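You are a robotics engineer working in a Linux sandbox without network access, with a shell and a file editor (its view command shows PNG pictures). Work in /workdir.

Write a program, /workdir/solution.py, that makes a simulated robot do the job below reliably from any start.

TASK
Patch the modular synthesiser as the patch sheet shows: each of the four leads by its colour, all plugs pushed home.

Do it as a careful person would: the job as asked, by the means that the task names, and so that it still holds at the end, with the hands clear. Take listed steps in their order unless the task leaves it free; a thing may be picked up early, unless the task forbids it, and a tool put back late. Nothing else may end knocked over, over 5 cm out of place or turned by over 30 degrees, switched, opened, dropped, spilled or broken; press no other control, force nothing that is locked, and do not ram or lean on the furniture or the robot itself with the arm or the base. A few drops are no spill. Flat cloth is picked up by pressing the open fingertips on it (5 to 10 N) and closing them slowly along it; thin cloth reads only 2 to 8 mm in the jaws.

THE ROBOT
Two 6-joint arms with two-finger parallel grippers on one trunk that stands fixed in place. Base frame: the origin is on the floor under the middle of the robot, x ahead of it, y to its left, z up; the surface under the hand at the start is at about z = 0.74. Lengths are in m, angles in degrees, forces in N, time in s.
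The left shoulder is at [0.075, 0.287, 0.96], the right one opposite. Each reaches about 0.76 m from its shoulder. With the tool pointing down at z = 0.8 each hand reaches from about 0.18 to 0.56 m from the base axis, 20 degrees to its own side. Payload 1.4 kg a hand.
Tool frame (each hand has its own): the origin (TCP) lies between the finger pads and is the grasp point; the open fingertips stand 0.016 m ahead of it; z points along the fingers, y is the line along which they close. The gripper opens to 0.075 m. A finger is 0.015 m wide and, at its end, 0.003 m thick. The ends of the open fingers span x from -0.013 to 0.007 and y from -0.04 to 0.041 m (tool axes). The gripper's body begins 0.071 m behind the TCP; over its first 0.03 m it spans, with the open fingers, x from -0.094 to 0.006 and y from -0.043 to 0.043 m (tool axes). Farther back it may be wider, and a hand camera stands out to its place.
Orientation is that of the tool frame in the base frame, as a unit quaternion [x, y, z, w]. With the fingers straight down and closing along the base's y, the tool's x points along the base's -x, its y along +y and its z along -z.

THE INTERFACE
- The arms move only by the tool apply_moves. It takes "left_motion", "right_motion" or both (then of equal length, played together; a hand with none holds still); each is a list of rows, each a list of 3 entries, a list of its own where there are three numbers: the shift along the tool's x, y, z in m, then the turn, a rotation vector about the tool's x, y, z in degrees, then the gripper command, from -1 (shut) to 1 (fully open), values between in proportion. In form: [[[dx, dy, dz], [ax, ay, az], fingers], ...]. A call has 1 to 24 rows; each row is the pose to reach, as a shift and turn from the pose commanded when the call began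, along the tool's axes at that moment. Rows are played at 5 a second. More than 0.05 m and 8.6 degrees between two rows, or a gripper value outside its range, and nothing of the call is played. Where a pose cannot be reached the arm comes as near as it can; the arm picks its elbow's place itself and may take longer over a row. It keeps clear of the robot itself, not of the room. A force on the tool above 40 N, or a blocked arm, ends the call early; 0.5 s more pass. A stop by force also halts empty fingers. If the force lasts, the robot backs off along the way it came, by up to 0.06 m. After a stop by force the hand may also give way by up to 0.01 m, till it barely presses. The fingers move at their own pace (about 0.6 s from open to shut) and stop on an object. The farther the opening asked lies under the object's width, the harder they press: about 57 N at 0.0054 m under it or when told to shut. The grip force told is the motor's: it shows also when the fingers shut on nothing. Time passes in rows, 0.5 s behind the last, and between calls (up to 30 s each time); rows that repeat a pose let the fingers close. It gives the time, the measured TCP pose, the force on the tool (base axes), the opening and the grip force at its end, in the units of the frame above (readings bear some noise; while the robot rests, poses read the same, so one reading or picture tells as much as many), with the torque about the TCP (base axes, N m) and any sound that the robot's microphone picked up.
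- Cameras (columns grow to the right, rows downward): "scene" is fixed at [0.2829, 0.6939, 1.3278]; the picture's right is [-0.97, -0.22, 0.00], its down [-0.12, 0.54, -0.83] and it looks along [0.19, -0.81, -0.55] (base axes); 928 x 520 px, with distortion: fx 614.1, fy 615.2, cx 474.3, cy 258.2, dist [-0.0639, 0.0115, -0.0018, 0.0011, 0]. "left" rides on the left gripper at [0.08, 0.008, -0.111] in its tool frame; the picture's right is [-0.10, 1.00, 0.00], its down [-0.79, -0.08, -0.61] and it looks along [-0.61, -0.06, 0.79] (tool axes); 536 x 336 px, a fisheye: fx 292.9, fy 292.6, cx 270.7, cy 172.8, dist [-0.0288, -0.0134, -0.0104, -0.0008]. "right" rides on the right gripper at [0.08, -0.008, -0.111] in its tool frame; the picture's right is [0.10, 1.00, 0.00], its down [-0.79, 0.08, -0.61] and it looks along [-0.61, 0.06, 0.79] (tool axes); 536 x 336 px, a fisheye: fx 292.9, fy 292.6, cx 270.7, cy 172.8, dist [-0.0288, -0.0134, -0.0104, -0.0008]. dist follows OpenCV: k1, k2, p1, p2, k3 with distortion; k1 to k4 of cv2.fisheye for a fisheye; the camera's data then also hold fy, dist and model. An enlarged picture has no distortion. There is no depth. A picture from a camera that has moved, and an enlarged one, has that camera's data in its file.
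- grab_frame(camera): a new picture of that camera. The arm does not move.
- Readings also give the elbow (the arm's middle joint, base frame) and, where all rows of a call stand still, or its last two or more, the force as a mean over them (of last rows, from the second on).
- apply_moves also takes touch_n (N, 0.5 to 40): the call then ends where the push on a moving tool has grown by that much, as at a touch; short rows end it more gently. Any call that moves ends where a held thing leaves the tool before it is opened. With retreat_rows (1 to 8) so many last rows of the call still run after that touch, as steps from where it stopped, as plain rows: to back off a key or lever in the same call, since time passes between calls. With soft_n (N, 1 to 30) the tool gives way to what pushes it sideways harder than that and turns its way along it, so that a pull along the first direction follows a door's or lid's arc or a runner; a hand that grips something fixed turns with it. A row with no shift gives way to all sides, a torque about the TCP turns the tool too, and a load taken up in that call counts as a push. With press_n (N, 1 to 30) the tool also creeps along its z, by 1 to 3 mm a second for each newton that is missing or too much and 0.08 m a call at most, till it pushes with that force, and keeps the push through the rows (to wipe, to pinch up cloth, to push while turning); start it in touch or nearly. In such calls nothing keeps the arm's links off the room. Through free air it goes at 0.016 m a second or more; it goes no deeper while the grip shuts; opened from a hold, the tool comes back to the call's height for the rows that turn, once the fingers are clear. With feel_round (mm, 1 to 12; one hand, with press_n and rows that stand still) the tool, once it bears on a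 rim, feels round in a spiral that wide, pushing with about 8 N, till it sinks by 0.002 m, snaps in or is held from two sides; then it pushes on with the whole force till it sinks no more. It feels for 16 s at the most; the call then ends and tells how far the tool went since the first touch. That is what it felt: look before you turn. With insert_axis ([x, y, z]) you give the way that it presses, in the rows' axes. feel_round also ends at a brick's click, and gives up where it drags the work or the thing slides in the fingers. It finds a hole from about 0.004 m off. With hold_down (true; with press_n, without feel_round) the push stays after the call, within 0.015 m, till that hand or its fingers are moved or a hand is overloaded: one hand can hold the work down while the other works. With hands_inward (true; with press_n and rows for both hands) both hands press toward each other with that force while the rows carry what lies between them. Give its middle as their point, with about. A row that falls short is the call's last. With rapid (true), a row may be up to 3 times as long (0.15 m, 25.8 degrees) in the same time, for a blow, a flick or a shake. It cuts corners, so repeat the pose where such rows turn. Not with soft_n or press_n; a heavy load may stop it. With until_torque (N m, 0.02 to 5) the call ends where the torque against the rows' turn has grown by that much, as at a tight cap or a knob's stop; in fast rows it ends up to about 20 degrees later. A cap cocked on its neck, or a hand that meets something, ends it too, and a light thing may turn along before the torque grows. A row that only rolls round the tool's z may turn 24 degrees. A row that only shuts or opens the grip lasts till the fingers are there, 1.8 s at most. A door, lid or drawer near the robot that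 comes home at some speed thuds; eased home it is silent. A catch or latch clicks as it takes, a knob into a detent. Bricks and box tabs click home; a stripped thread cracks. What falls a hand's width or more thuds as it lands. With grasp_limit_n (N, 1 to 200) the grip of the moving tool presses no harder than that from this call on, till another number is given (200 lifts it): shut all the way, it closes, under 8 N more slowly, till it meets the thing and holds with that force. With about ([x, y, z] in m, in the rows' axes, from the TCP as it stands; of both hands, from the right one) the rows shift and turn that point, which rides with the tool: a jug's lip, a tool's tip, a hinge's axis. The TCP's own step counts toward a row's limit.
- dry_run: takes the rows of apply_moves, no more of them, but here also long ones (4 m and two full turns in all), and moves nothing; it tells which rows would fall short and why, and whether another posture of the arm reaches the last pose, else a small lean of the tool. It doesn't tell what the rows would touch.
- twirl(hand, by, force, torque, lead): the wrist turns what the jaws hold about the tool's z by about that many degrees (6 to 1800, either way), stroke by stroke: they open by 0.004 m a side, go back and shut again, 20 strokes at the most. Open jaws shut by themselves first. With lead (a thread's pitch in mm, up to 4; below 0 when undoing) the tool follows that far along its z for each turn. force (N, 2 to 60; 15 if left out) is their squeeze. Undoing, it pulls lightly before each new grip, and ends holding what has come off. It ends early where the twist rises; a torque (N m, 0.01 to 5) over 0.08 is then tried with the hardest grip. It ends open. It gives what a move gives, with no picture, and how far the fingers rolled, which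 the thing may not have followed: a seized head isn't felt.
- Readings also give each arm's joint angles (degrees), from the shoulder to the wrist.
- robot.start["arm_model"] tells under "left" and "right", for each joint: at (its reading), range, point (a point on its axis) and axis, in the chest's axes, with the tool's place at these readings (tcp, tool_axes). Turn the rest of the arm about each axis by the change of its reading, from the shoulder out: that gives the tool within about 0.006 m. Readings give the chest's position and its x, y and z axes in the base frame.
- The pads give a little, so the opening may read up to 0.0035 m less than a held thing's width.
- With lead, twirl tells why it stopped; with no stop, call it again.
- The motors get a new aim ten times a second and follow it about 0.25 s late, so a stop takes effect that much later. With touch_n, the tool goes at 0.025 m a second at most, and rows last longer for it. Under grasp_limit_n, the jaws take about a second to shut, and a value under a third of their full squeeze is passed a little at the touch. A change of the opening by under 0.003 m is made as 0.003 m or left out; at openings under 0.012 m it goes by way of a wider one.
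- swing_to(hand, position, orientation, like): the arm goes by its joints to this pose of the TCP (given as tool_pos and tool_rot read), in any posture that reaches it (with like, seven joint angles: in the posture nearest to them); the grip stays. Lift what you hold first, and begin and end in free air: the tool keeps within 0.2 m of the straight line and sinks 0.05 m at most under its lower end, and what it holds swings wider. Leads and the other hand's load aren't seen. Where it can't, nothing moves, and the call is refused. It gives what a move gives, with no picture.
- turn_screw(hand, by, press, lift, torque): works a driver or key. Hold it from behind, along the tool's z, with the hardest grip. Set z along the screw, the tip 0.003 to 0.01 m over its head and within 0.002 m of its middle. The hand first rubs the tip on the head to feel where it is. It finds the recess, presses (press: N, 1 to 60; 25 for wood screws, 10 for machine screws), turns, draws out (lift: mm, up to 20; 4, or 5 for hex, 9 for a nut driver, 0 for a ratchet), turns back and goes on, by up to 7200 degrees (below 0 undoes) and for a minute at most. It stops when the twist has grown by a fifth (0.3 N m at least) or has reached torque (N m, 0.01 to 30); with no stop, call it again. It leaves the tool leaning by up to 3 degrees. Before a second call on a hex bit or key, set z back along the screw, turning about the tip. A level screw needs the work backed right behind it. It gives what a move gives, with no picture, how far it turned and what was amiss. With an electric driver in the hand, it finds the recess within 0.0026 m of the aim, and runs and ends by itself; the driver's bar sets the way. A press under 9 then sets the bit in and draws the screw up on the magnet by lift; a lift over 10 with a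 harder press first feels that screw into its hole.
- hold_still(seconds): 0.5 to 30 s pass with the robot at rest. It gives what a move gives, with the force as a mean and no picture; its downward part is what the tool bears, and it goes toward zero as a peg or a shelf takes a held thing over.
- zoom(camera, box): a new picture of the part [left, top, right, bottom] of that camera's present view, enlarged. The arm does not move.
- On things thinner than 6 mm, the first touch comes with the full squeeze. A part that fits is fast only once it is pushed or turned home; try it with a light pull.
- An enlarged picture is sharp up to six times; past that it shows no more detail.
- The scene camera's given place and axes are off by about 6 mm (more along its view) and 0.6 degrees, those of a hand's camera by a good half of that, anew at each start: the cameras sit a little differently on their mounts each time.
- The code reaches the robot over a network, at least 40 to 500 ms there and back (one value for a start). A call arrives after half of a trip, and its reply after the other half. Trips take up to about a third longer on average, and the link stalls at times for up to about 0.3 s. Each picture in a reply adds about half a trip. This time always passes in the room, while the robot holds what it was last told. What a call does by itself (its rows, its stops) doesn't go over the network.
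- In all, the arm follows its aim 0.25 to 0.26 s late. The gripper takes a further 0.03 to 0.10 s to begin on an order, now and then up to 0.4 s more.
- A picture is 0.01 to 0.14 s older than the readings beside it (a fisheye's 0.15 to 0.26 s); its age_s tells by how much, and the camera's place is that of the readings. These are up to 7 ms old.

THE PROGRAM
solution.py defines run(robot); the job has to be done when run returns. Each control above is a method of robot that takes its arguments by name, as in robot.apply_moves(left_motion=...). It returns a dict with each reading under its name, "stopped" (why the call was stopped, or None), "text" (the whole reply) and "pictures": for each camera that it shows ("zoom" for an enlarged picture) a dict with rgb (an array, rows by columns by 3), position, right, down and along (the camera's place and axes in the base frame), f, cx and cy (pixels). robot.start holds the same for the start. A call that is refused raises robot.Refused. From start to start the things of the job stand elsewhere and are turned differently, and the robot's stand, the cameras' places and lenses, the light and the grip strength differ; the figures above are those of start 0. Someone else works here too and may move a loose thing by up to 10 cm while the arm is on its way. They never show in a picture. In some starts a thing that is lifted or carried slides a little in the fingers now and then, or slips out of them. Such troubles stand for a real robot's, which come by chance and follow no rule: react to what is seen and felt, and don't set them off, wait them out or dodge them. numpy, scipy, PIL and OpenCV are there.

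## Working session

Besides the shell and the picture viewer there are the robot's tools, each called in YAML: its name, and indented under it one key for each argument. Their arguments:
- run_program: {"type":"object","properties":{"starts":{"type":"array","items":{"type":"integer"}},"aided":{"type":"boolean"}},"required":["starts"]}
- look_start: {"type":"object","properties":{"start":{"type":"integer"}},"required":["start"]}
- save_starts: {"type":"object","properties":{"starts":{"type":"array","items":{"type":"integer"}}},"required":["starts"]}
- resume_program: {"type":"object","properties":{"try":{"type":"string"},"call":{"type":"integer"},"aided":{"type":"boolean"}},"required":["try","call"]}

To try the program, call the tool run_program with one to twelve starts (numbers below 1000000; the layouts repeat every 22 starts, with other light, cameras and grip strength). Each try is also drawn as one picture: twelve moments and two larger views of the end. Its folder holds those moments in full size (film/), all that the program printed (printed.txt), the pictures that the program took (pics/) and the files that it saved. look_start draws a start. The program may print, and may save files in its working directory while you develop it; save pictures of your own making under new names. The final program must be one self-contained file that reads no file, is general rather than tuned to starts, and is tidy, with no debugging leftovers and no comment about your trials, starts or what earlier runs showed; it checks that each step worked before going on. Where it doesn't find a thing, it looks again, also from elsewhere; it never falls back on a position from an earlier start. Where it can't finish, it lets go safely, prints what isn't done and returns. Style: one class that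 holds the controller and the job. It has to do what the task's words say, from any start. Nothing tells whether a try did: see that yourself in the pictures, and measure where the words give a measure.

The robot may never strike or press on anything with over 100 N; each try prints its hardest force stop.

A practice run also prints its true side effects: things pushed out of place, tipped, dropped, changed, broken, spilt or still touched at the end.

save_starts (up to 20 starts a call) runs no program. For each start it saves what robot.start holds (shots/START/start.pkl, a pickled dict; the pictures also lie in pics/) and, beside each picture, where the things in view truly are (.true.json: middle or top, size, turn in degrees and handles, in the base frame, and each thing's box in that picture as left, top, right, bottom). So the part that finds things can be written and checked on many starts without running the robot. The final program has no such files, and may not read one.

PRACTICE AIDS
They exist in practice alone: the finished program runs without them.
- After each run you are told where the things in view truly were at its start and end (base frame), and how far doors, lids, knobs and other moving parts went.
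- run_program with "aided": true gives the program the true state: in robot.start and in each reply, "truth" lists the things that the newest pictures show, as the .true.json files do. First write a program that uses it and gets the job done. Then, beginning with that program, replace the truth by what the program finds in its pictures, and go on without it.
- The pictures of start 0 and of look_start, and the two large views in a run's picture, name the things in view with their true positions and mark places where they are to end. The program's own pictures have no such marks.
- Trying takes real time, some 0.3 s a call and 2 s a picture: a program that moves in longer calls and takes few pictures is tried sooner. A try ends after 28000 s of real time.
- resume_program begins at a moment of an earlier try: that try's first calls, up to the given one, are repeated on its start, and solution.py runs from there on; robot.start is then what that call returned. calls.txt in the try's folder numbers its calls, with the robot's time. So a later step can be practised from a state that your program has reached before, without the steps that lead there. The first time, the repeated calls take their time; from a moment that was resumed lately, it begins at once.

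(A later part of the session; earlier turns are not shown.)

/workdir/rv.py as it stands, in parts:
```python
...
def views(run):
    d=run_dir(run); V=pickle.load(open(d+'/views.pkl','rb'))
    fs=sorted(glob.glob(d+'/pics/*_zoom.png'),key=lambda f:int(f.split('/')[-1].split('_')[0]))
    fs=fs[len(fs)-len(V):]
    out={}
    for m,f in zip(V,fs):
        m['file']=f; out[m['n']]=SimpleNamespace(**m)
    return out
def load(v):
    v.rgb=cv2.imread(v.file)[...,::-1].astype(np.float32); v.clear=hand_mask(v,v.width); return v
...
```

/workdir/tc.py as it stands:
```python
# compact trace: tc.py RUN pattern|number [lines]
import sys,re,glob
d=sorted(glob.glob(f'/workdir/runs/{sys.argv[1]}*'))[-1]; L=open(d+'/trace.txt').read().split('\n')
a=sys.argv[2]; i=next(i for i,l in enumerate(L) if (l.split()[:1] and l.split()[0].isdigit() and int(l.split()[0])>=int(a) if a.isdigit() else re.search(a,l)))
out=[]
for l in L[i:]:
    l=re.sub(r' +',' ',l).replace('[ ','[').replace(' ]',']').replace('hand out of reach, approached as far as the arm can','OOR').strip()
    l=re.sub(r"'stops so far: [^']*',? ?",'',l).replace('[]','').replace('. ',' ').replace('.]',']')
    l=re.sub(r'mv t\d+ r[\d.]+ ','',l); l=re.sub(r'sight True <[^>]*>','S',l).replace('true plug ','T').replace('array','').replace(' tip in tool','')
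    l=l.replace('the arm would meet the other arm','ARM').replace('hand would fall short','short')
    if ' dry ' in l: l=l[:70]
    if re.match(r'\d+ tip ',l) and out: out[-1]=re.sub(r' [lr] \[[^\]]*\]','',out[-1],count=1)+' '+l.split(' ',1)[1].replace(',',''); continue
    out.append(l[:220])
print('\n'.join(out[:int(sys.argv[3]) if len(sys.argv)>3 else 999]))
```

run_program:
  starts: [300,301,302,305,306,308]
  aided: true

```text
start 300: the program ran to its end; ended at 993 s after 654 calls; force stops 1, the hardest at 48 N; side effects: ms case was pushed out of place; picture: runs/043_start300/film.png
truly, at the start (base frame, m): red synthesiser lead middle [0.482, 0.02, 0.742]; red patch plug middle [0.398, 0.062, 0.745], turned -103.0 degrees; red patch plug middle [0.388, 0.019, 0.745], turned -103.0 degrees; yellow synthesiser lead middle [0.377, -0.285, 0.743]; yellow patch plug middle [0.29, -0.251, 0.745], turned -98.0 degrees; yellow patch plug middle [0.283, -0.294, 0.745], turned -98.0 degrees; green synthesiser lead middle [0.388, 0.121, 0.743]; green patch plug middle [0.331, 0.196, 0.745], turned -129.0 degrees; green patch plug middle [0.304, 0.162, 0.745], turned -129.0 degrees; blue synthesiser lead middle [0.422, -0.144, 0.743]; blue patch plug middle [0.328, -0.138, 0.745], turned -80.0 degrees; blue patch plug middle [0.336, -0.182, 0.745], turned -80.0 degrees; amplifier knob middle [0.54, -0.192, 0.805], turned to -0.0 degrees (shut -135.0, open 135.0); oscillator knob middle [0.546, 0.047, 0.805], turned to -0.0 degrees (shut -135.0, open 135.0); envelope knob middle [0.541, -0.132, 0.805], turned to -0.0 degrees (shut -135.0, open 135.0); filter knob middle [0.544, -0.013, 0.805], turned to -0.0 degrees (shut -135.0,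 open 135.0)
truly, at the end (base frame, m): red synthesiser lead middle [0.236, -0.001, 0.796]; red patch plug middle [0.301, -0.05, 0.808], turned -121.0 degrees; red patch plug middle [0.179, -0.004, 0.688], turned 146.0 degrees; yellow synthesiser lead middle [0.377, -0.285, 0.743]; yellow patch plug middle [0.29, -0.251, 0.745], turned -98.0 degrees; yellow patch plug middle [0.283, -0.294, 0.745], turned -98.0 degrees; green synthesiser lead middle [0.361, 0.129, 0.743]; green patch plug middle [0.324, 0.209, 0.745], turned -137.0 degrees; green patch plug middle [0.285, 0.192, 0.745], turned -139.0 degrees; blue synthesiser lead middle [0.415, -0.144, 0.742]; blue patch plug middle [0.324, -0.163, 0.746], turned -65.0 degrees; blue patch plug middle [0.335, -0.183, 0.747], turned -80.0 degrees; wave knob middle [0.381, -0.069, 0.805], turned to 0.0 degrees (shut -135.0, open 135.0); filter knob middle [0.334, -0.032, 0.805], turned to 0.0 degrees (shut -135.0, open 135.0); envelope knob middle [0.429, -0.106, 0.805], turned to 0.0 degrees (shut -135.0, open 135.0); oscillator knob middle [0.287, 0.005, 0.805], turned to 0.0 degrees (shut -135.0, open 135.0)
truly, parts that move: amplifier knob turns from -135 (shut) to 135 (open) degrees: -0 at the start, -0 to -0 on the way, 0 at the end; oscillator knob turns from -135 (shut) to 135 (open) degrees: -0 at the start, -0 to -0 on the way, 0 at the end; envelope knob turns from -135 (shut) to 135 (open) degrees: -0 at the start, -0 to -0 on the way, 0 at the end; filter knob turns from -135 (shut) to 135 (open) degrees: -0 at the start, -0 to -0 on the way, 0 at the end; wave knob turns from -135 (shut) to 135 (open) degrees: -0 at the start, -0 to -0 on the way, 0 at the end
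{'green': 'catch', 'red': 'waiting', 'blue': 'catch', 'yellow': 'tether'}
Trouble with the red lead: the plug slipped out of the left hand.
Trouble with the red lead: the lead is caught under the synthesiser.
Trouble with the red lead: the right hand did not catch the hanging plug.
Trouble with the red lead: the synthesiser is not to be seen.
Trouble with the red lead: the synthesiser is not to be seen.
Trouble with the red lead: the synthesiser is not to be seen.
Trouble with the red lead: the synthesiser is not to be seen.
Trouble with the red lead: the synthesiser is not to be seen.
Trouble with the blue lead: the synthesiser is not to be seen.
Trouble with the blue lead: the synthesiser is not to be seen.
Trouble with the blue lead: the synthesiser is not to be seen.
Trouble with the blue lead: the synthesiser is not to be seen.
Trouble with the blue lead: the synthesiser is not to be seen.
Trouble with the blue lead: the synthesiser is not to be seen.
Trouble with the blue lead: the synthesiser is not to be seen.
Trouble with the blue lead: the synthesiser is not to be seen.
Trouble with the yellow lead: the synthesiser is not to be seen.
Trouble with the yellow lead: the synthesiser is not to be seen.
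Trouble with the yellow lead: the synthesiser is not to be seen.
Trouble with the yellow lead: the synthesiser is not to be seen.
Trouble with the yellow lead: the synthesiser is not to be seen.
Trouble with the yellow lead: the synthesiser is not to be seen.
Trouble with the yellow lead: the synthesiser is not to be seen.
Trouble with the yellow lead: the synthesiser is not to be seen.
Trouble with the green lead: the synthesiser is not to be seen.
Trouble with the green lead: the synthesiser is not to be seen.
Trouble with the green lead: the synthesiser is not to be seen.
Trouble with the green lead: the synthesiser is not to be seen.
Trouble with the green lead: the synthesiser is not to be seen.
Trouble with the green lead: the synthesiser is not to be seen.
Trouble with the green lead: the synthesiser is not to be seen.
Trouble with the green lead: the synthesiser is not to be seen.
Stopping: the synthesiser is not to be seen.
Not done: the red lead has 2 of its plugs still loose.
Not done: the blue lead has 2 of its plugs still loose.
Not done: the yellow lead has 2 of its plugs still loose.
Not done: the green lead has 2 of its plugs still loose.
calls 654 real 1372

start 301: the program ran to its end; ended at 935 s after 807 calls; force stops 0; side effects: none; picture: runs/043_start301/film.png
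truly, at the start (base frame, m): red synthesiser lead middle [0.408, 0.079, 0.743]; red patch plug middle [0.314, 0.067, 0.745], turned -69.0 degrees; red patch plug middle [0.33, 0.026, 0.745], turned -69.0 degrees; yellow synthesiser lead middle [0.434, -0.288, 0.743]; yellow patch plug middle [0.371, -0.218, 0.745], turned -125.0 degrees; yellow patch plug middle [0.346, -0.254, 0.745], turned -125.0 degrees; green synthesiser lead middle [0.475, 0.213, 0.743]; green patch plug middle [0.406, 0.276, 0.745], turned -118.0 degrees; green patch plug middle [0.385, 0.238, 0.745], turned -118.0 degrees; blue synthesiser lead middle [0.385, -0.048, 0.743]; blue patch plug middle [0.296, -0.018, 0.745], turned -95.0 degrees; blue patch plug middle [0.292, -0.062, 0.745], turned -95.0 degrees; oscillator knob middle [0.57, 0.08, 0.805], turned to -0.0 degrees (shut -135.0, open 135.0); filter knob middle [0.573, 0.02, 0.805], turned to -0.0 degrees (shut -135.0, open 135.0); wave knob middle [0.576, -0.04, 0.805], turned to -0.0 degrees (shut -135.0, open 135.0); modular synthesiser middle [0.554, -0.041, 0.77], turned -88.0 degrees
truly, at the end (base frame, m): red synthesiser lead middle [0.571, 0.06, 0.882]; red patch plug middle [0.54, 0.035, 0.808], turned -178.0 degrees; red patch plug middle [0.537, 0.094, 0.808], turned -121.0 degrees; yellow synthesiser lead middle [0.557, 0.019, 0.871]; yellow patch plug middle [0.507, 0.018, 0.808], turned 126.0 degrees; yellow patch plug middle [0.542, -0.025, 0.808], turned -60.0 degrees; green synthesiser lead middle [0.57, -0.144, 0.849]; green patch plug middle [0.545, -0.115, 0.808], turned -52.0 degrees; green patch plug middle [0.514, -0.162, 0.808], turned 89.0 degrees; blue synthesiser lead middle [0.571, -0.069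, 0.854]; blue patch plug middle [0.546, -0.145, 0.808], turned 4.0 degrees; blue patch plug middle [0.541, 0.004, 0.808], turned -141.0 degrees; amplifier knob middle [0.581, -0.159, 0.805], turned to -0.0 degrees (shut -135.0, open 135.0); envelope knob middle [0.579, -0.099, 0.805], turned to -0.0 degrees (shut -135.0, open 135.0); oscillator knob middle [0.572, 0.081, 0.805], turned to -0.0 degrees (shut -135.0, open 135.0); wave knob middle [0.576, -0.039, 0.805], turned to -0.0 degrees (shut -135.0, open 135.0)
truly, parts that move: oscillator knob turns from -135 (shut) to 135 (open) degrees: -0 at the start, -0 to -0 on the way, -0 at the end; filter knob turns from -135 (shut) to 135 (open) degrees: -0 at the start, -0 to -0 on the way, -0 at the end; wave knob turns from -135 (shut) to 135 (open) degrees: -0 at the start, -0 to -0 on the way, -0 at the end; amplifier knob turns from -135 (shut) to 135 (open) degrees: -0 at the start, -0 to -0 on the way, -0 at the end; envelope knob turns from -135 (shut) to 135 (open) degrees: -0 at the start, -0 to -0 on the way, -0 at the end
{'green': 'panel', 'blue': 'hoist', 'yellow': 'tether', 'red': 'panel2'}
Trouble with the blue lead: the plug slipped out of the right hand.
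Trouble with the yellow lead: the plug slipped out of the left hand.
calls 807 real 1989

start 302: the program ran to its end; ended at 1623 s after 1041 calls; force stops 1, the hardest at 42 N; side effects: none; picture: runs/043_start302/film.png
truly, at the start (base frame, m): red synthesiser lead middle [0.439, 0.041, 0.743]; red patch plug middle [0.354, 0.081, 0.745], turned -102.0 degrees; red patch plug middle [0.345, 0.038, 0.745], turned -102.0 degrees; yellow synthesiser lead middle [0.49, -0.265, 0.743]; yellow patch plug middle [0.399, -0.239, 0.745], turned -92.0 degrees; yellow patch plug middle [0.397, -0.283, 0.745], turned -92.0 degrees; green synthesiser lead middle [0.397, 0.251, 0.743]; green patch plug middle [0.303, 0.25, 0.745], turned -75.0 degrees; green patch plug middle [0.314, 0.207, 0.745], turned -75.0 degrees; blue synthesiser lead middle [0.467, -0.136, 0.743]; blue patch plug middle [0.381, -0.095, 0.745], turned -103.0 degrees; blue patch plug middle [0.375, -0.138, 0.745], turned -102.0 degrees; oscillator knob middle [0.565, 0.143, 0.805], turned to -0.0 degrees (shut -135.0, open 135.0); filter knob middle [0.573, 0.084, 0.805], turned to 0.0 degrees (shut -135.0, open 135.0); wave knob middle [0.581, 0.024, 0.805], turned to -0.0 degrees (shut -135.0, open 135.0); modular synthesiser middle [0.559, 0.022, 0.77], turned -82.0 degrees
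truly, at the end (base frame, m): red synthesiser lead middle [0.533, 0.089, 0.875]; red patch plug middle [0.488, 0.092, 0.808], turned 145.0 degrees; red patch plug middle [0.524, 0.14, 0.808], turned 153.0 degrees; yellow synthesiser lead middle [0.491, 0.076, 0.869]; yellow patch plug middle [0.452, 0.1, 0.808], turned 82.0 degrees; yellow patch plug middle [0.452, 0.044, 0.808], turned -123.0 degrees; green synthesiser lead middle [0.443, -0.087, 0.822]; green patch plug middle [0.378, -0.032, 0.809], turned -84.0 degrees; green patch plug middle [0.431, -0.167, 0.747], turned -166.0 degrees; blue synthesiser lead middle [0.459, -0.022, 0.861]; blue patch plug middle [0.47, 0.068, 0.808], turned 43.0 degrees; blue patch plug middle [0.381, -0.054, 0.808], turned -166.0 degrees; amplifier knob middle [0.4, -0.085, 0.805], turned to -0.0 degrees (shut -135.0, open 135.0); envelope knob middle [0.435, -0.037, 0.805], turned to -0.0 degrees (shut -135.0, open 135.0); filter knob middle [0.506, 0.06, 0.805], turned to -0.0 degrees (shut -135.0, open 135.0); oscillator knob middle [0.542, 0.108, 0.805], turned to 0.0 degrees (shut -135.0, open 135.0)
truly, parts that move: oscillator knob turns from -135 (shut) to 135 (open) degrees: -0 at the start, -0 to -0 on the way, 0 at the end; filter knob turns from -135 (shut) to 135 (open) degrees: 0 at the start, 0 to 0 on the way, -0 at the end; wave knob turns from -135 (shut) to 135 (open) degrees: -0 at the start, -0 to -0 on the way, -0 at the end; amplifier knob turns from -135 (shut) to 135 (open) degrees: -0 at the start, -0 to -0 on the way, -0 at the end; envelope knob turns from -135 (shut) to 135 (open) degrees: -0 at the start, -0 to -0 on the way, -0 at the end
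{'green': 'first', 'blue': 'panel', 'yellow': 'tether', 'red': 'tether2'}
Trouble with the red lead: the plug slipped out of the left hand.
Trouble with the yellow lead: the plug slipped out of the left hand.
Trouble with the green lead: the synthesiser is not to be seen.
Trouble with the green lead: the left hand did not get where it was sent.
Trouble with the green lead: the left hand did not get where it was sent.
Trouble with the green lead: the left hand did not get where it was sent.
Trouble with the green lead: the left hand did not get where it was sent.
Trouble with the green lead: the left hand did not get where it was sent.
Trouble with the green lead: the left hand did not get where it was sent.
Trouble with the green lead: the left hand did not get where it was sent.
Trouble with the green lead: no hand got hold of a green plug.
Trouble with the green lead: no hand got hold of a green plug.
Trouble with the green lead: no hand got hold of a green plug.
Trouble with the green lead: no hand got hold of a green plug.
Trouble with the green lead: no hand got hold of a green plug.
Trouble with the green lead: no hand got hold of a green plug.
Trouble with the green lead: no hand got hold of a green plug.
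Trouble with the green lead: no hand got hold of a green plug.
Not done: the green lead has 2 of its plugs still loose.
calls 1041 real 2866

start 305: the program ran to its end; ended at 1207 s after 866 calls; force stops 0; side effects: none; picture: runs/043_start305/film.png
truly, at the start (base frame, m): red synthesiser lead middle [0.428, -0.061, 0.743]; red patch plug middle [0.335, -0.074, 0.745], turned -69.0 degrees; red patch plug middle [0.351, -0.115, 0.746], turned -69.0 degrees; yellow synthesiser lead middle [0.337, -0.23, 0.743]; yellow patch plug middle [0.249, -0.262, 0.745], turned -56.0 degrees; yellow patch plug middle [0.273, -0.299, 0.745], turned -57.0 degrees; green synthesiser lead middle [0.339, 0.062, 0.743]; green patch plug middle [0.279, 0.135, 0.745], turned -126.0 degrees; green patch plug middle [0.253, 0.099, 0.745], turned -126.0 degrees; blue synthesiser lead middle [0.338, -0.133, 0.743]; blue patch plug middle [0.245, -0.135, 0.745], turned -75.0 degrees; blue patch plug middle [0.256, -0.178, 0.745], turned -75.0 degrees; amplifier knob middle [0.539, -0.243, 0.805], turned to -0.0 degrees (shut -135.0, open 135.0); envelope knob middle [0.542, -0.183, 0.805], turned to -0.0 degrees (shut -135.0, open 135.0); oscillator knob middle [0.551, -0.003, 0.805], turned to -0.0 degrees (shut -135.0, open 135.0); filter knob middle [0.548, -0.063, 0.805], turned to -0.0 degrees (shut -135.0, open 135.0)
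truly, at the end (base frame, m): red synthesiser lead middle [0.55, 0.002, 0.87]; red patch plug middle [0.514, -0.045, 0.808], turned 28.0 degrees; red patch plug middle [0.518, 0.015, 0.808], turned -46.0 degrees; yellow synthesiser lead middle [0.515, -0.097, 0.891]; yellow patch plug middle [0.48, -0.058, 0.808], turned 124.0 degrees; yellow patch plug middle [0.51, -0.105, 0.808], turned -107.0 degrees; green synthesiser lead middle [0.522, -0.235, 0.844]; green patch plug middle [0.504, -0.195, 0.808], turned -122.0 degrees; green patch plug middle [0.468, -0.237, 0.808], turned 76.0 degrees; blue synthesiser lead middle [0.544, -0.158, 0.849]; blue patch plug middle [0.512, -0.075, 0.808], turned 99.0 degrees; blue patch plug middle [0.502, -0.225, 0.808], turned -81.0 degrees; amplifier knob middle [0.534, -0.242, 0.805], turned to -0.0 degrees (shut -135.0, open 135.0); envelope knob middle [0.539, -0.182, 0.805], turned to -0.0 degrees (shut -135.0, open 135.0); wave knob middle [0.543, -0.122, 0.805], turned to -0.0 degrees (shut -135.0, open 135.0); modular synthesiser middle [0.521, -0.121, 0.77], turned -94.0 degrees
truly, parts that move: amplifier knob turns from -135 (shut) to 135 (open) degrees: -0 at the start, -0 to -0 on the way, -0 at the end; envelope knob turns from -135 (shut) to 135 (open) degrees: -0 at the start, -0 to -0 on the way, -0 at the end; oscillator knob turns from -135 (shut) to 135 (open) degrees: -0 at the start, -0 to -0 on the way, -0 at the end; filter knob turns from -135 (shut) to 135 (open) degrees: -0 at the start, -0 to -0 on the way, -0 at the end; wave knob turns from -135 (shut) to 135 (open) degrees: -0 at the start, -0 to -0 on the way, -0 at the end
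{'blue': 'first', 'red': 'gauge', 'green': 'tether2', 'yellow': 'catch'}
Trouble with the red lead: the plug slipped out of the left hand.
Trouble with the blue lead: the plug slipped out of the left hand.
Trouble with the yellow lead: the plug slipped out of the right hand.
Trouble with the green lead: the plug slipped out of the right hand.
calls 866 real 2209

start 306: the program ran to its end; ended at 1554 s after 1196 calls; force stops 0; side effects: none; picture: runs/043_start306/film.png
truly, at the start (base frame, m): red synthesiser lead middle [0.336, 0.17, 0.743]; red patch plug middle [0.244, 0.192, 0.745], turned -90.0 degrees; red patch plug middle [0.244, 0.148, 0.745], turned -90.0 degrees; yellow synthesiser lead middle [0.418, -0.188, 0.743]; yellow patch plug middle [0.338, -0.138, 0.745], turned -109.0 degrees; yellow patch plug middle [0.324, -0.18, 0.745], turned -109.0 degrees; green synthesiser lead middle [0.398, 0.282, 0.743]; green patch plug middle [0.305, 0.273, 0.745], turned -71.0 degrees; green patch plug middle [0.319, 0.232, 0.745], turned -71.0 degrees; blue synthesiser lead middle [0.338, 0.036, 0.743]; blue patch plug middle [0.247, 0.056, 0.745], turned -89.0 degrees; blue patch plug middle [0.248, 0.012, 0.745], turned -89.0 degrees; oscillator knob middle [0.539, 0.188, 0.805], turned to -0.0 degrees (shut -135.0, open 135.0); filter knob middle [0.539, 0.128, 0.805], turned to -0.0 degrees (shut -135.0, open 135.0); amplifier knob middle [0.54, -0.052, 0.805], turned to -0.0 degrees (shut -135.0, open 135.0); envelope knob middle [0.54, 0.008, 0.805], turned to -0.0 degrees (shut -135.0, open 135.0)
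truly, at the end (base frame, m): red synthesiser lead middle [0.494, 0.163, 0.894]; red patch plug middle [0.498, 0.141, 0.808], turned -178.0 degrees; red patch plug middle [0.495, 0.201, 0.808], turned -176.0 degrees; yellow synthesiser lead middle [0.495, 0.136, 0.836]; yellow patch plug middle [0.5, 0.081, 0.808], turned 2.0 degrees; yellow patch plug middle [0.465, 0.124, 0.808], turned 3.0 degrees; green synthesiser lead middle [0.515, -0.052, 0.878]; green patch plug middle [0.473, -0.055, 0.808], turned 140.0 degrees; green patch plug middle [0.504, -0.009, 0.808], turned -91.0 degrees; blue synthesiser lead middle [0.526, 0.032, 0.88]; blue patch plug middle [0.505, -0.039, 0.808], turned 140.0 degrees; blue patch plug middle [0.499, 0.111, 0.808], turned -118.0 degrees; oscillator knob middle [0.529, 0.187, 0.805], turned to 0.0 degrees (shut -135.0, open 135.0); filter knob middle [0.532, 0.127, 0.805], turned to 0.0 degrees (shut -135.0, open 135.0); wave knob middle [0.534, 0.067, 0.805], turned to 0.0 degrees (shut -135.0, open 135.0); modular synthesiser middle [0.512, 0.066, 0.77], turned -88.0 degrees
truly, parts that move: oscillator knob turns from -135 (shut) to 135 (open) degrees: -0 at the start, -0 to -0 on the way, 0 at the end; filter knob turns from -135 (shut) to 135 (open) degrees: -0 at the start, -0 to -0 on the way, 0 at the end; amplifier knob turns from -135 (shut) to 135 (open) degrees: -0 at the start, -0 to -0 on the way, 0 at the end; envelope knob turns from -135 (shut) to 135 (open) degrees: -0 at the start, -0 to -0 on the way, 0 at the end; wave knob turns from -135 (shut) to 135 (open) degrees: -0 at the start, -0 to -0 on the way, 0 at the end
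{'green': 'gauge', 'yellow': 'first', 'red': 'tether', 'blue': 'tether2'}
Trouble with the red lead: the plug slipped out of the left hand.
Trouble with the red lead: a plug does not come out of its jack.
Trouble with the red lead: a plug does not come out of its jack.
Trouble with the red lead: a plug does not come out of its jack.
Trouble with the blue lead: the plug slipped out of the right hand.
Trouble with the green lead: the plug slipped out of the right hand.
calls 1196 real 3236

start 308: the program ran to its end; ended at 882 s after 798 calls; force stops 0; side effects: none; picture: runs/043_start308/film.png
truly, at the start (base frame, m): red synthesiser lead middle [0.455, 0.061, 0.743]; red patch plug middle [0.366, 0.03, 0.745], turned -57.0 degrees; red patch plug middle [0.39, -0.007, 0.745], turned -58.0 degrees; yellow synthesiser lead middle [0.523, -0.347, 0.743]; yellow patch plug middle [0.456, -0.281, 0.745], turned -121.0 degrees; yellow patch plug middle [0.433, -0.319, 0.745], turned -121.0 degrees; green synthesiser lead middle [0.534, 0.27, 0.743]; green patch plug middle [0.443, 0.244, 0.745], turned -60.0 degrees; green patch plug middle [0.465, 0.206, 0.745], turned -60.0 degrees; blue synthesiser lead middle [0.403, -0.079, 0.743]; blue patch plug middle [0.324, -0.027, 0.745], turned -110.0 degrees; blue patch plug middle [0.309, -0.069, 0.745], turned -110.0 degrees; amplifier knob middle [0.564, -0.133, 0.805], turned to -0.0 degrees (shut -135.0, open 135.0); envelope knob middle [0.567, -0.073, 0.805], turned to -0.0 degrees (shut -135.0, open 135.0); wave knob middle [0.57, -0.013, 0.805], turned to -0.0 degrees (shut -135.0, open 135.0); modular synthesiser middle [0.548, -0.012, 0.77], turned -93.0 degrees
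truly, at the end (base frame, m): red synthesiser lead middle [0.584, 0.09, 0.859]; red patch plug middle [0.535, 0.065, 0.808], turned -179.0 degrees; red patch plug middle [0.537, 0.125, 0.808], turned -17.0 degrees; yellow synthesiser lead middle [0.537, 0.047, 0.85]; yellow patch plug middle [0.502, 0.051, 0.808], turned -2.0 degrees; yellow patch plug middle [0.533, 0.005, 0.808], turned -87.0 degrees; green synthesiser lead middle [0.55, -0.134, 0.847]; green patch plug middle [0.496, -0.129, 0.808], turned 179.0 degrees; green patch plug middle [0.531, -0.085, 0.808], turned -107.0 degrees; blue synthesiser lead middle [0.568, -0.037, 0.847]; blue patch plug middle [0.534, 0.035, 0.808], turned 135.0 degrees; blue patch plug middle [0.53, -0.115, 0.808], turned -2.0 degrees; amplifier knob middle [0.563, -0.131, 0.805], turned to -0.0 degrees (shut -135.0, open 135.0); oscillator knob middle [0.57, 0.109, 0.805], turned to -0.0 degrees (shut -135.0, open 135.0); envelope knob middle [0.565, -0.071, 0.805], turned to -0.0 degrees (shut -135.0, open 135.0); filter knob middle [0.569, 0.049, 0.805], turned to -0.0 degrees (shut -135.0, open 135.0)
truly, parts that move: amplifier knob turns from -135 (shut) to 135 (open) degrees: -0 at the start, -0 to -0 on the way, -0 at the end; envelope knob turns from -135 (shut) to 135 (open) degrees: -0 at the start, -0 to -0 on the way, -0 at the end; wave knob turns from -135 (shut) to 135 (open) degrees: -0 at the start, -0 to -0 on the way, -0 at the end; oscillator knob turns from -135 (shut) to 135 (open) degrees: -0 at the start, -0 to -0 on the way, -0 at the end; filter knob turns from -135 (shut) to 135 (open) degrees: -0 at the start, -0 to -0 on the way, -0 at the end
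{'blue': 'waiting', 'green': 'first', 'red': 'catch', 'yellow': 'tether2'}
Trouble with the red lead: the plug slipped out of the right hand.
Trouble with the blue lead: the plug slipped out of the right hand.
Trouble with the yellow lead: the plug slipped out of the left hand.
Trouble with the green lead: the plug slipped out of the left hand.
calls 798 real 1730
```

```bash
cd /workdir && python sm.py 043_ | cut -c1-260; cat > t72.py <<'E'
# where the case truly stood, by view
import sys,glob,pickle,numpy as np
d=sorted(glob.glob(f'/workdir/runs/{sys.argv[1]}*'))[-1]; V=pickle.load(open(d+'/views.pkl','rb')); last=None
for v in V:
    for t in v['truth']:
        if t['name']=='modular synthesiser':
            c=np.r_[np.array(t['centre'][:2])*1e3,t['yaw']]
            if last is None or np.abs(c-last).max()>3: print(v['n'],c.round(),end='; '); last=c
print()
E
for s in 300 302 306; do python t72.py 043_start$s; done
```

```text
043_start300
 R@20 lB cr cl | r@99 {drop left waiting}  THUD@114  t0 h1 e0 [115 play RuntimeError('the plug slipped out of the left hand')] 
 R@117 SNAG@120 LAY  STOP@124  [126 hoist RuntimeError('the lead is caught under the synthesiser')] 
 R@128 lC UNHOOK@149 SNAG@183 SNAG@199 UNHOOK@199 cr?@257 ?@266 ?@275 ?@284 ?@317 LAY  [324 catch RuntimeError('the right hand did not catch the hanging plug')] 
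 R@326  [335 find_panel RuntimeError('the synthesiser is not to be seen')] 
 R@337  [346 find_panel RuntimeError('the synthesiser is not to be seen')] 
 R@348  [357 find_panel RuntimeError('the synthesiser is not to be seen')] 
 R@359  [368 find_panel RuntimeError('the synthesiser is not to be seen')] 
 R@370  [379 find_panel RuntimeError('the synthesiser is not to be seen')] LAY 
 B@381  [390 find_panel RuntimeError('the synthesiser is not to be seen')] 
 B@392  [401 find_panel RuntimeError('the synthesiser is not to be seen')] 
 B@403  [412 find_panel RuntimeError('the synthesiser is not to be seen')] 
 B@414  [423 find_panel RuntimeError('the synthesiser is not to be seen')] 
 B@425  [434 find_panel RuntimeError('the synthesiser is not to be seen')] 
 B@436  [445 find_panel RuntimeError('the synthesiser is not to be seen')] 
 B@447  [456 find_panel RuntimeError('the synthesiser is not to be seen')] 
 B@458  [467 find_panel RuntimeError('the synthesiser is not to be seen')] LAY 
 Y@469  [478 find_panel RuntimeError('the synthesiser is not to be seen')] 
 Y@480  [489 find_panel RuntimeError('the synthesiser is not to be seen')] 
 Y@491  [500 find_panel RuntimeError('the synthesiser is not to be seen')] 
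 Y@502  [511 find_panel RuntimeError('the synthesiser is not to be seen')] 
 Y@513  [522 find_panel RuntimeError('the synthesiser is not to be seen')] 
 Y@524  [533 find_panel RuntimeError('the synthesiser is not to be seen')] 
 Y@535  [544 find_panel RuntimeError('the synthesiser is not to be seen')] 
 Y@546  [555 find_panel RuntimeError('the synthesiser is not to be seen')] LAY 
 G@557  [566 find_panel RuntimeError('the synthesiser is not to be seen')] 
 G@568  [577 find_panel RuntimeError('the synthesiser is not to be seen')] 
 G@579  [588 find_panel RuntimeError('the synthesiser is not to be seen')] 
 G@590  [599 find_panel RuntimeError('the synthesiser is not to be seen')] 
 G@601  [610 find_panel RuntimeError('the synthesiser is not to be seen')] 
 G@612  [621 find_panel RuntimeError('the synthesiser is not to be seen')] 
 G@623  [632 find_panel RuntimeError('the synthesiser is not to be seen')] 
 G@634  [643 find_panel RuntimeError('the synthesiser is not to be seen')] LAY 
043_start301
 R@20 lB cr | r@73 t0 h1 e0 n7 ok . g0.0 | l@99 {panel panel2 [-25.6}  t0 h1 e3 n7 ok . g-0.1 LAY 
 B@140 rB  {drop right hoist}  THUD@171  [172 play RuntimeError('the plug slipped out of the right hand')] 
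 B@174 rC UNHOOK@194 cl cr | l@288 t0 h1 e0 n1 ok . g-0.1 | r@310 t0 h1 e0 n2 ok . g-0.0 LAY 
 Y@330 rB cl | r@398 t1 h1 e0 n1 ok . g-0.2 | l@426 {drop left tether}  [428 play RuntimeError('the plug slipped out of the left hand')] 
 Y@430 UNPLUG@430 cl | r@476 t0 h1 e0 n1 ok . g-0.2 | l@496 t1 h1 e0 n3 ok . g0.2 LAY 
 G@523 lB cr cl  LEAN!@598  LEAN!@601 cr | l@628 {panel panel [-27.}  t1 h5 e0 n14 ok . g-0.1 | r@776 t0 h1 e0 n2 ok . g0.0 LAY 
043_start302
 R@20 lB cr cl | r@96 t0 h1 e0 n1 ok . g-0.1 | l@116 {drop left tether2}  [124 play RuntimeError('the plug slipped out of the left hand')] 
 R@126 UNPLUG@126  STOP@135 cl | r@172 t0 h1 e0 n1 ok . g-0.0 | l@196 t1 h1 e0 n2 ok . g-0.0 LAY 
 B@222 rC UNHOOK@242 cl cr | l@324 {panel panel [-13.6}  t1 h1 e0 n3 ok . g-0.1 | r@354 t0 h1 e0 n7 ok . g0.0 LAY 
 Y@389 rB cl cr | r@468 LEAN!@478  LEAN!@481 cr  t1 h2 e0 n2 ok . g-0.2 | l@532 {drop left tether}  [534 play RuntimeError('the plug slipped out of the left hand')] 
 Y@536 UNPLUG@536 cl | r@582 t0 h1 e0 n1 ok . g-0.1 | l@604 t1 h1 e0 n2 ok . g0.2 LAY 
 G@633 lB cr | l@686 {drop left first}  [724 find_panel RuntimeError('the synthesiser is not to be seen')] 
 G@726  LEAN!@728  LEAN!@731 cl | l@770 [772 approach RuntimeError('the left hand did not get where it was sent')] 
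 G@774 | l@778 [780 approach RuntimeError('the left hand did not get where it was sent')] 
 G@782 | l@786 [788 approach RuntimeError('the left hand did not get where it was sent')] 
 G@790 | l@794 [796 approach RuntimeError('the left hand did not get where it was sent')] 
 G@798 | l@802 [804 approach RuntimeError('the left hand did not get where it was sent')] 
 G@806 | l@810 [812 approach RuntimeError('the left hand did not get where it was sent')] 
 G@814 | l@818 [820 approach RuntimeError('the left hand did not get where it was sent')] LAY  STOP@826 LAY LAY LAY 
 G@832  [856 pick_up RuntimeError('no hand got hold of a green plug')] 
 G@858  [881 pick_up RuntimeError('no hand got hold of a green plug')] 
 G@883  [906 pick_up RuntimeError('no hand got hold of a green plug')] 
 G@908  [931 pick_up RuntimeError('no hand got hold of a green plug')] 
 G@933  [956 pick_up RuntimeError('no hand got hold of a green plug')] 
 G@958  [981 pick_up RuntimeError('no hand got hold of a green plug')] 
 G@983  [1009 pick_up RuntimeError('no hand got hold of a green plug')] 
 G@1011  [1034 pick_up RuntimeError('no hand got hold of a green plug')] LAY 
043_start305
 R@20 rC cl cr  {drop left gauge}  LEAN!@96  [98 play RuntimeError('the plug slipped out of the left hand')] 
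 R@100 cl | r@199 t1 h1 e0 n4 ok . g0.1 | l@220 t0 h1 e0 n1 ok . g-0.0 LAY 
 B@245 rB cl | l@305 {drop left first}  [312 play RuntimeError('the plug slipped out of the left hand')] 
 B@315 cl | l@345 t1 h1 e0 n2 ok . g-0.0 | r@370 t0 h1 e0 n2 ok . g-0.0 LAY 
 Y@400 rB cl {drop right catch}  THUD@449  [450 play RuntimeError('the plug slipped out of the right hand')] 
 Y@452 lC cr cl  LEAN!@536  LEAN!@539 cr | r@593 t2 h1 e0 n17 ok . g-0.3 | l@635 t1 h1 e0 n5 ok . g0.3 LAY 
 G@659 lB cr | l@713 t0 h1 e0 n3 ok . g0.0 | r@736 {drop right tether2}  [744 play RuntimeError('the plug slipped out of the right hand')] 
 G@746 UNPLUG@746 cr | l@802 t0 h1 e0 n7 ok . g-0.0 | r@831 t0 h1 e0 n2 ok . g0.0 LAY 
043_start306
 R@20 lB cr | r@89 t0 h1 e0 n7 ok . g-0.1 | l@116 {drop left tether}  [118 play RuntimeError('the plug slipped out of the left hand')] 
 R@120 UNPLUG@120  . g4.2  t h0 e0 n- NO . g-0.1  [202 unplug RuntimeError('a plug does not come out of its jack')] 
 R@204 UNPLUG@204  STOP@233  . g5.3  t h0 e0 n- NO . g-0.0  [286 unplug RuntimeError('a plug does not come out of its jack')] 
 R@288 UNPLUG@288  . g1.9  [324 unplug RuntimeError('a plug does not come out of its jack')] 
 R@326 UNPLUG@326 cl?@391 ?@415 ?@439 ?@463 ?@487  | r@515 t0 h2 e0 n10 ok . g-0.0 | l@576 t0 h1 e0 n8 ok . g-0.1 LAY 
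 B@608 lB cr | l@662 t0 h1 e0 n3 ok . g-0.1 | r@692 {drop right tether2}  [700 play RuntimeError('the plug slipped out of the right hand')] 
 B@702 UNPLUG@702 cr | l@751 t1 h1 e0 n2 ok . g-0.1 | r@776 t0 h1 e0 n2 ok . g-0.1 LAY 
 Y@804 rB cl | r@857 {drop right first}  LEAN!@886  LEAN!@889 cr  t13 h3 e0 n2 ok . g-0.2 | l@979 t0 h1 e0 n2 ok . g0.1 LAY 
 G@1005 lB cr cl  {drop right gauge}  LEAN!@1105  [1107 play RuntimeError('the plug slipped out of the right hand')] 
 G@1109 cr | l@1138 t1 h1 e0 n1 ok . g-0.2 | r@1162 t1 h1 e0 n3 ok . g-0.0 LAY 
043_start308
 R@20 rB cl {drop right catch}  THUD@63  [64 play RuntimeError('the plug slipped out of the right hand')] 
 R@66 lC cr cl | r@155 t1 h1 e0 n8 ok . g-0.1 | l@194 t0 h1 e0 n4 ok . g0.1 LAY 
 B@226 rB cl | l@279 {drop right waiting}  t0 h1 e0 [292 play RuntimeError('the plug slipped out of the right hand')] 
 B@294 cr | l@325 t0 h1 e0 n2 ok . g-0.1 | r@348 t0 h1 e0 n2 ok . g-0.1 LAY 
 Y@373 rB cl cr | r@455 t2 h1 e0 n2 ok . g-0.3 | l@482 {drop left tether2}  [490 play RuntimeError('the plug slipped out of the left hand')] 
 Y@492 UNPLUG@492 cl | r@549 t0 h1 e0 n2 ok . g-0.1 | l@579 t0 h1 e0 n3 ok . g0.0 LAY 
 G@610 lB cr cl | l@686 {drop left first}  [693 play RuntimeError('the plug slipped out of the left hand')] 
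 G@696 cl | l@726 t1 h1 e0 n2 ok . g-0.1 | r@755 t0 h1 e0 n14 ok . g-0.0 LAY 
2 [521. -72. -91.]; 140 [401. -68. -55.]; 254 [368. -86. -38.]; 
31 [559.  22. -82.]; 717 [ 452.   26. -127.]; 
2 [517.  68. -90.]; 238 [513.  66. -88.]; 
```

```bash
cd /workdir && python tc.py 043_start300 110 34 | cut -c1-200; echo; python tc.py 043_start302 688 42 | cut -c1-200
```

```text
110 S pitch -0.2 tip [-15.8 71.7 -1.1] T[508 2 822] tilt 1
111 5 [29.2 66.8 -4] F[-1.1 -0.4 3.8] w9.1 g58 tip [-13.5 73.6 -4.7] (([511. 4. 818]) 1)
112 S pitch 0.6 tip [-13.8 74 -3.9] T[511 4 818] tilt 1
112 < find_hole True
112 > ease_in right
113 5 [29.1 67.5 -3.7] F[-0.6 0.1 4.2] w9.1 g58 tip [-14.1 74 -7.2] (([510. 3. 815]) 0)
113 sight False <[512.7 -66.3 800.7] h-1> pitch 0.2 tip [-14.1 74 -7.2] T[510 3 815] tilt 0
113 < ease_in 0
113 INJECT drop left waiting
114 9 l [422.9 150.4 877] [-21.8 66.8 -0.8] F[-0.2 -0.1 -1.1] w0.0 g45 ['heard: thud']
114 > push_home right 0
115 5 r [500.2 3.9 825.9] [28 66.9 -2.3] F[-2.1 -0.6 12.9] w9.1 g58
115 ! play RuntimeError('the plug slipped out of the left hand')
115 ! push_home RuntimeError('the plug slipped out of the left hand')
115 ! seat RuntimeError('the plug slipped out of the left hand')
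115 ! plug_in RuntimeError('the plug slipped out of the left hand')
115 > back_off
116 19 l [323.1 402.4 970.7] [0.1 0.1 0.2] F[0.5 -0.4 -0.1] w22.0 g0
117 12 r [482 -2.9 835.6] [29.4 59.4 -2.6] F[3.8 2.5 -10.9] w8.8 g58
117 > take_lead 1
117 > take_end left
117 > hoist right
118 5 l [323.4 270.8 969.5] [-0.2 -0.2 -0.8] F[-0.6 -1.2 0.1] w74.9 g0
118 > draw right [<[380 -2.9 1030] h-180>]
119 4 r [466.3 -4.9 835.3] [25.7 52.2 -1.1] F[5.2 2.5 -8.5] w8.8 g58
120 2 [31.3 55.7 -4.2] F[-10.9 -5 13.3] w8.8 g58 tip [-56.6 56.3 -5.4] (([471. -9. 813]) 2)
120 < draw False
120 > lay_down
121 10 r [426.8 -3.2 834.6] [19.1 18.5 -2.4] F[11.7 -3.1 -1.7] w8.8 g58
122 6 r [335.4 -3.7 834.3] [26 1.6 0.4] F[11 -2.2 -0.6] w8.8 g58
123 4 r [331.2 -4.5 823.7] [25.4 3.9 1.3] F[13.9 -3.4 20.2] w8.8 g58 ['heard: snap']
124 4 r [338.7 -5.6 826.6] [24.4 4.9 0.4] F[2.3 0.1 4.7] w8.8 g58 stopped in row 4 (right hand): the force on the tool passed its limit at 48 N (the readings are from after the stop); the commanded po
125 2 r [333.8 -4.1 823.3] [23.8 4.2 2] F[-0.2 -1 1.5] w21.7 g0 
126 5 r [333.8 -5.4 877.3] [21.6 -0.6 3.1] F[-0.4 -0.8 -1] w21.7 g0 

688 S pitch 0.4 tip [-54.3 -72.8 28.3] T[516 -58 850] tilt 1
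688 > find_hole left [-12 -75 0] [0,0,0]
689 4 l [549 -49 844.5] [-20.3 61.5 1.9] F[-1.4 0.4 0] w9.6 g54 
690 inspect True grip [10 -0.1 -1.5] axis 28.0 0.4
690 INJECT drop left first
691 9 l [550 -49.4 844.2] [-20.3 61.7 1.8] F[0.8 -0.6 -0.3] w9.0 g54 
691 > aim left [-12 -75 0]
692 S pitch 0.1 tip [-12.4 -75.7 15.2] T[554 -53 820] tilt 8
693 3 l [549.7 -50.2 843.2] [-19.7 62.8 1.4] F[-0.7 1.1 3] w8.7 g54 
694 S pitch -0.9 tip [-11.4 -75.9 14.8] T[555 -53 819] tilt 8
695 3 l [549.8 -50.5 842.3] [-19.4 63.4 1.5] F[-1.8 0.4 3.5] w8.7 g54 
696 S pitch -1.4 tip [-10.6 -76.1 14.5] T[555 -53 819] tilt 7
697 3 l [550.4 -51.4 841.3] [-19.5 63.6 1.5] F[-1.3 0.5 3.8] w8.7 g54 
698 S pitch -1.7 tip [-9.5 -76.6 14] T[556 -53 818] tilt 5
699 3 l [549.7 -52.5 840.4] [-20.1 63.4 1.9] F[-4 2.5 5.6] w8.7 g54 
700 S pitch -1.7 tip [-9.3 -76.8 13.8] T[556 -53 818] tilt 5
701 3 l [550.1 -51.8 840] [-19.7 63.5 1.2] F[0.1 -0.1 5.8] w8.7 g54 
702 S pitch -1.7 tip [-9.1 -76.8 13.6] T[556 -53 818] tilt 5
702 < aim [905.7 -424 -0]
703 8 l [554.7 -52.7 835.7] [-20.7 62.5 2.2] F[-2.2 1.2 8.9] w8.7 g53 
704 S pitch -1.2 tip [-5.4 -79.2 9.6] T[558 -55 814] tilt 3
705 5 l [555.9 -53.1 835.6] [-21.6 61.7 3.1] F[-3.8 2.8 11.2] w8.7 g54 
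706 S pitch -0.6 tip [-4.8 -79.5 9.4] T[559 -55 814] tilt 4
707 5 l [556.3 -53.2 835.3] [-21.8 61.1 3.4] F[-9.1 5.3 12.6] w8.7 g54 
708 S pitch -0.2 tip [-5 -79.4 9.3] T[559 -55 814] tilt 4
709 5 l [556.7 -53.3 835] [-22.5 60.2 4.2] F[-12.2 6.7 14.9] w8.7 g54 
710 S pitch 0.4 tip [-5.2 -79.2 9.2] T[559 -55 814] tilt 4
710 < find_hole False
710 > draw_out left
711 19 l [553.6 -53.3 839.7] [-22.5 58.5 3.7] F[4 -3.4 0.1] w8.4 g54 
712 2 l [553.6 -53.5 839.2] [-22.6 58.3 3.7] F[0.1 0.1 1.5] w8.4 g54 
712 < draw_out True
713 5 l [482.8 -57.6 840.2] [-20.6 59.9 1.8] F[7.3 -4 -6.1] w8.4 g54 
714 2 l [474.1 -55.2 841.2] [-22.2 58.6 3.2] F[7.3 -4 -8.8] w8.4 g54 
714 > gauge
715 8 l [371.7 -0.6 887.5] [-28.4 50.1 2.1] F[-0.8 1 -1] w8.4 g54 r [372.7 -156 867.2] [19.3 45.5 4.5] F[0.2 0.2 -1] w9.0 g54 
716 2 l [376.7 -0.9 883] [-28.1 49.8 1.7] F[-0.5 -0.4 -0.5] w8.4 g54 
717 lean True grip [9.4 -0.1 -0.9] axis 42.5 0.4 tilt 3.0 7
718 lean True grip [10.1 -0.1 -2.9] axis 23.5 -0.3 tilt 17.1 17
718 > find_panel
724 ! find_panel RuntimeError('the synthesiser is not to be seen')
724 ! seat RuntimeError('the synthesiser is not to be seen')
```

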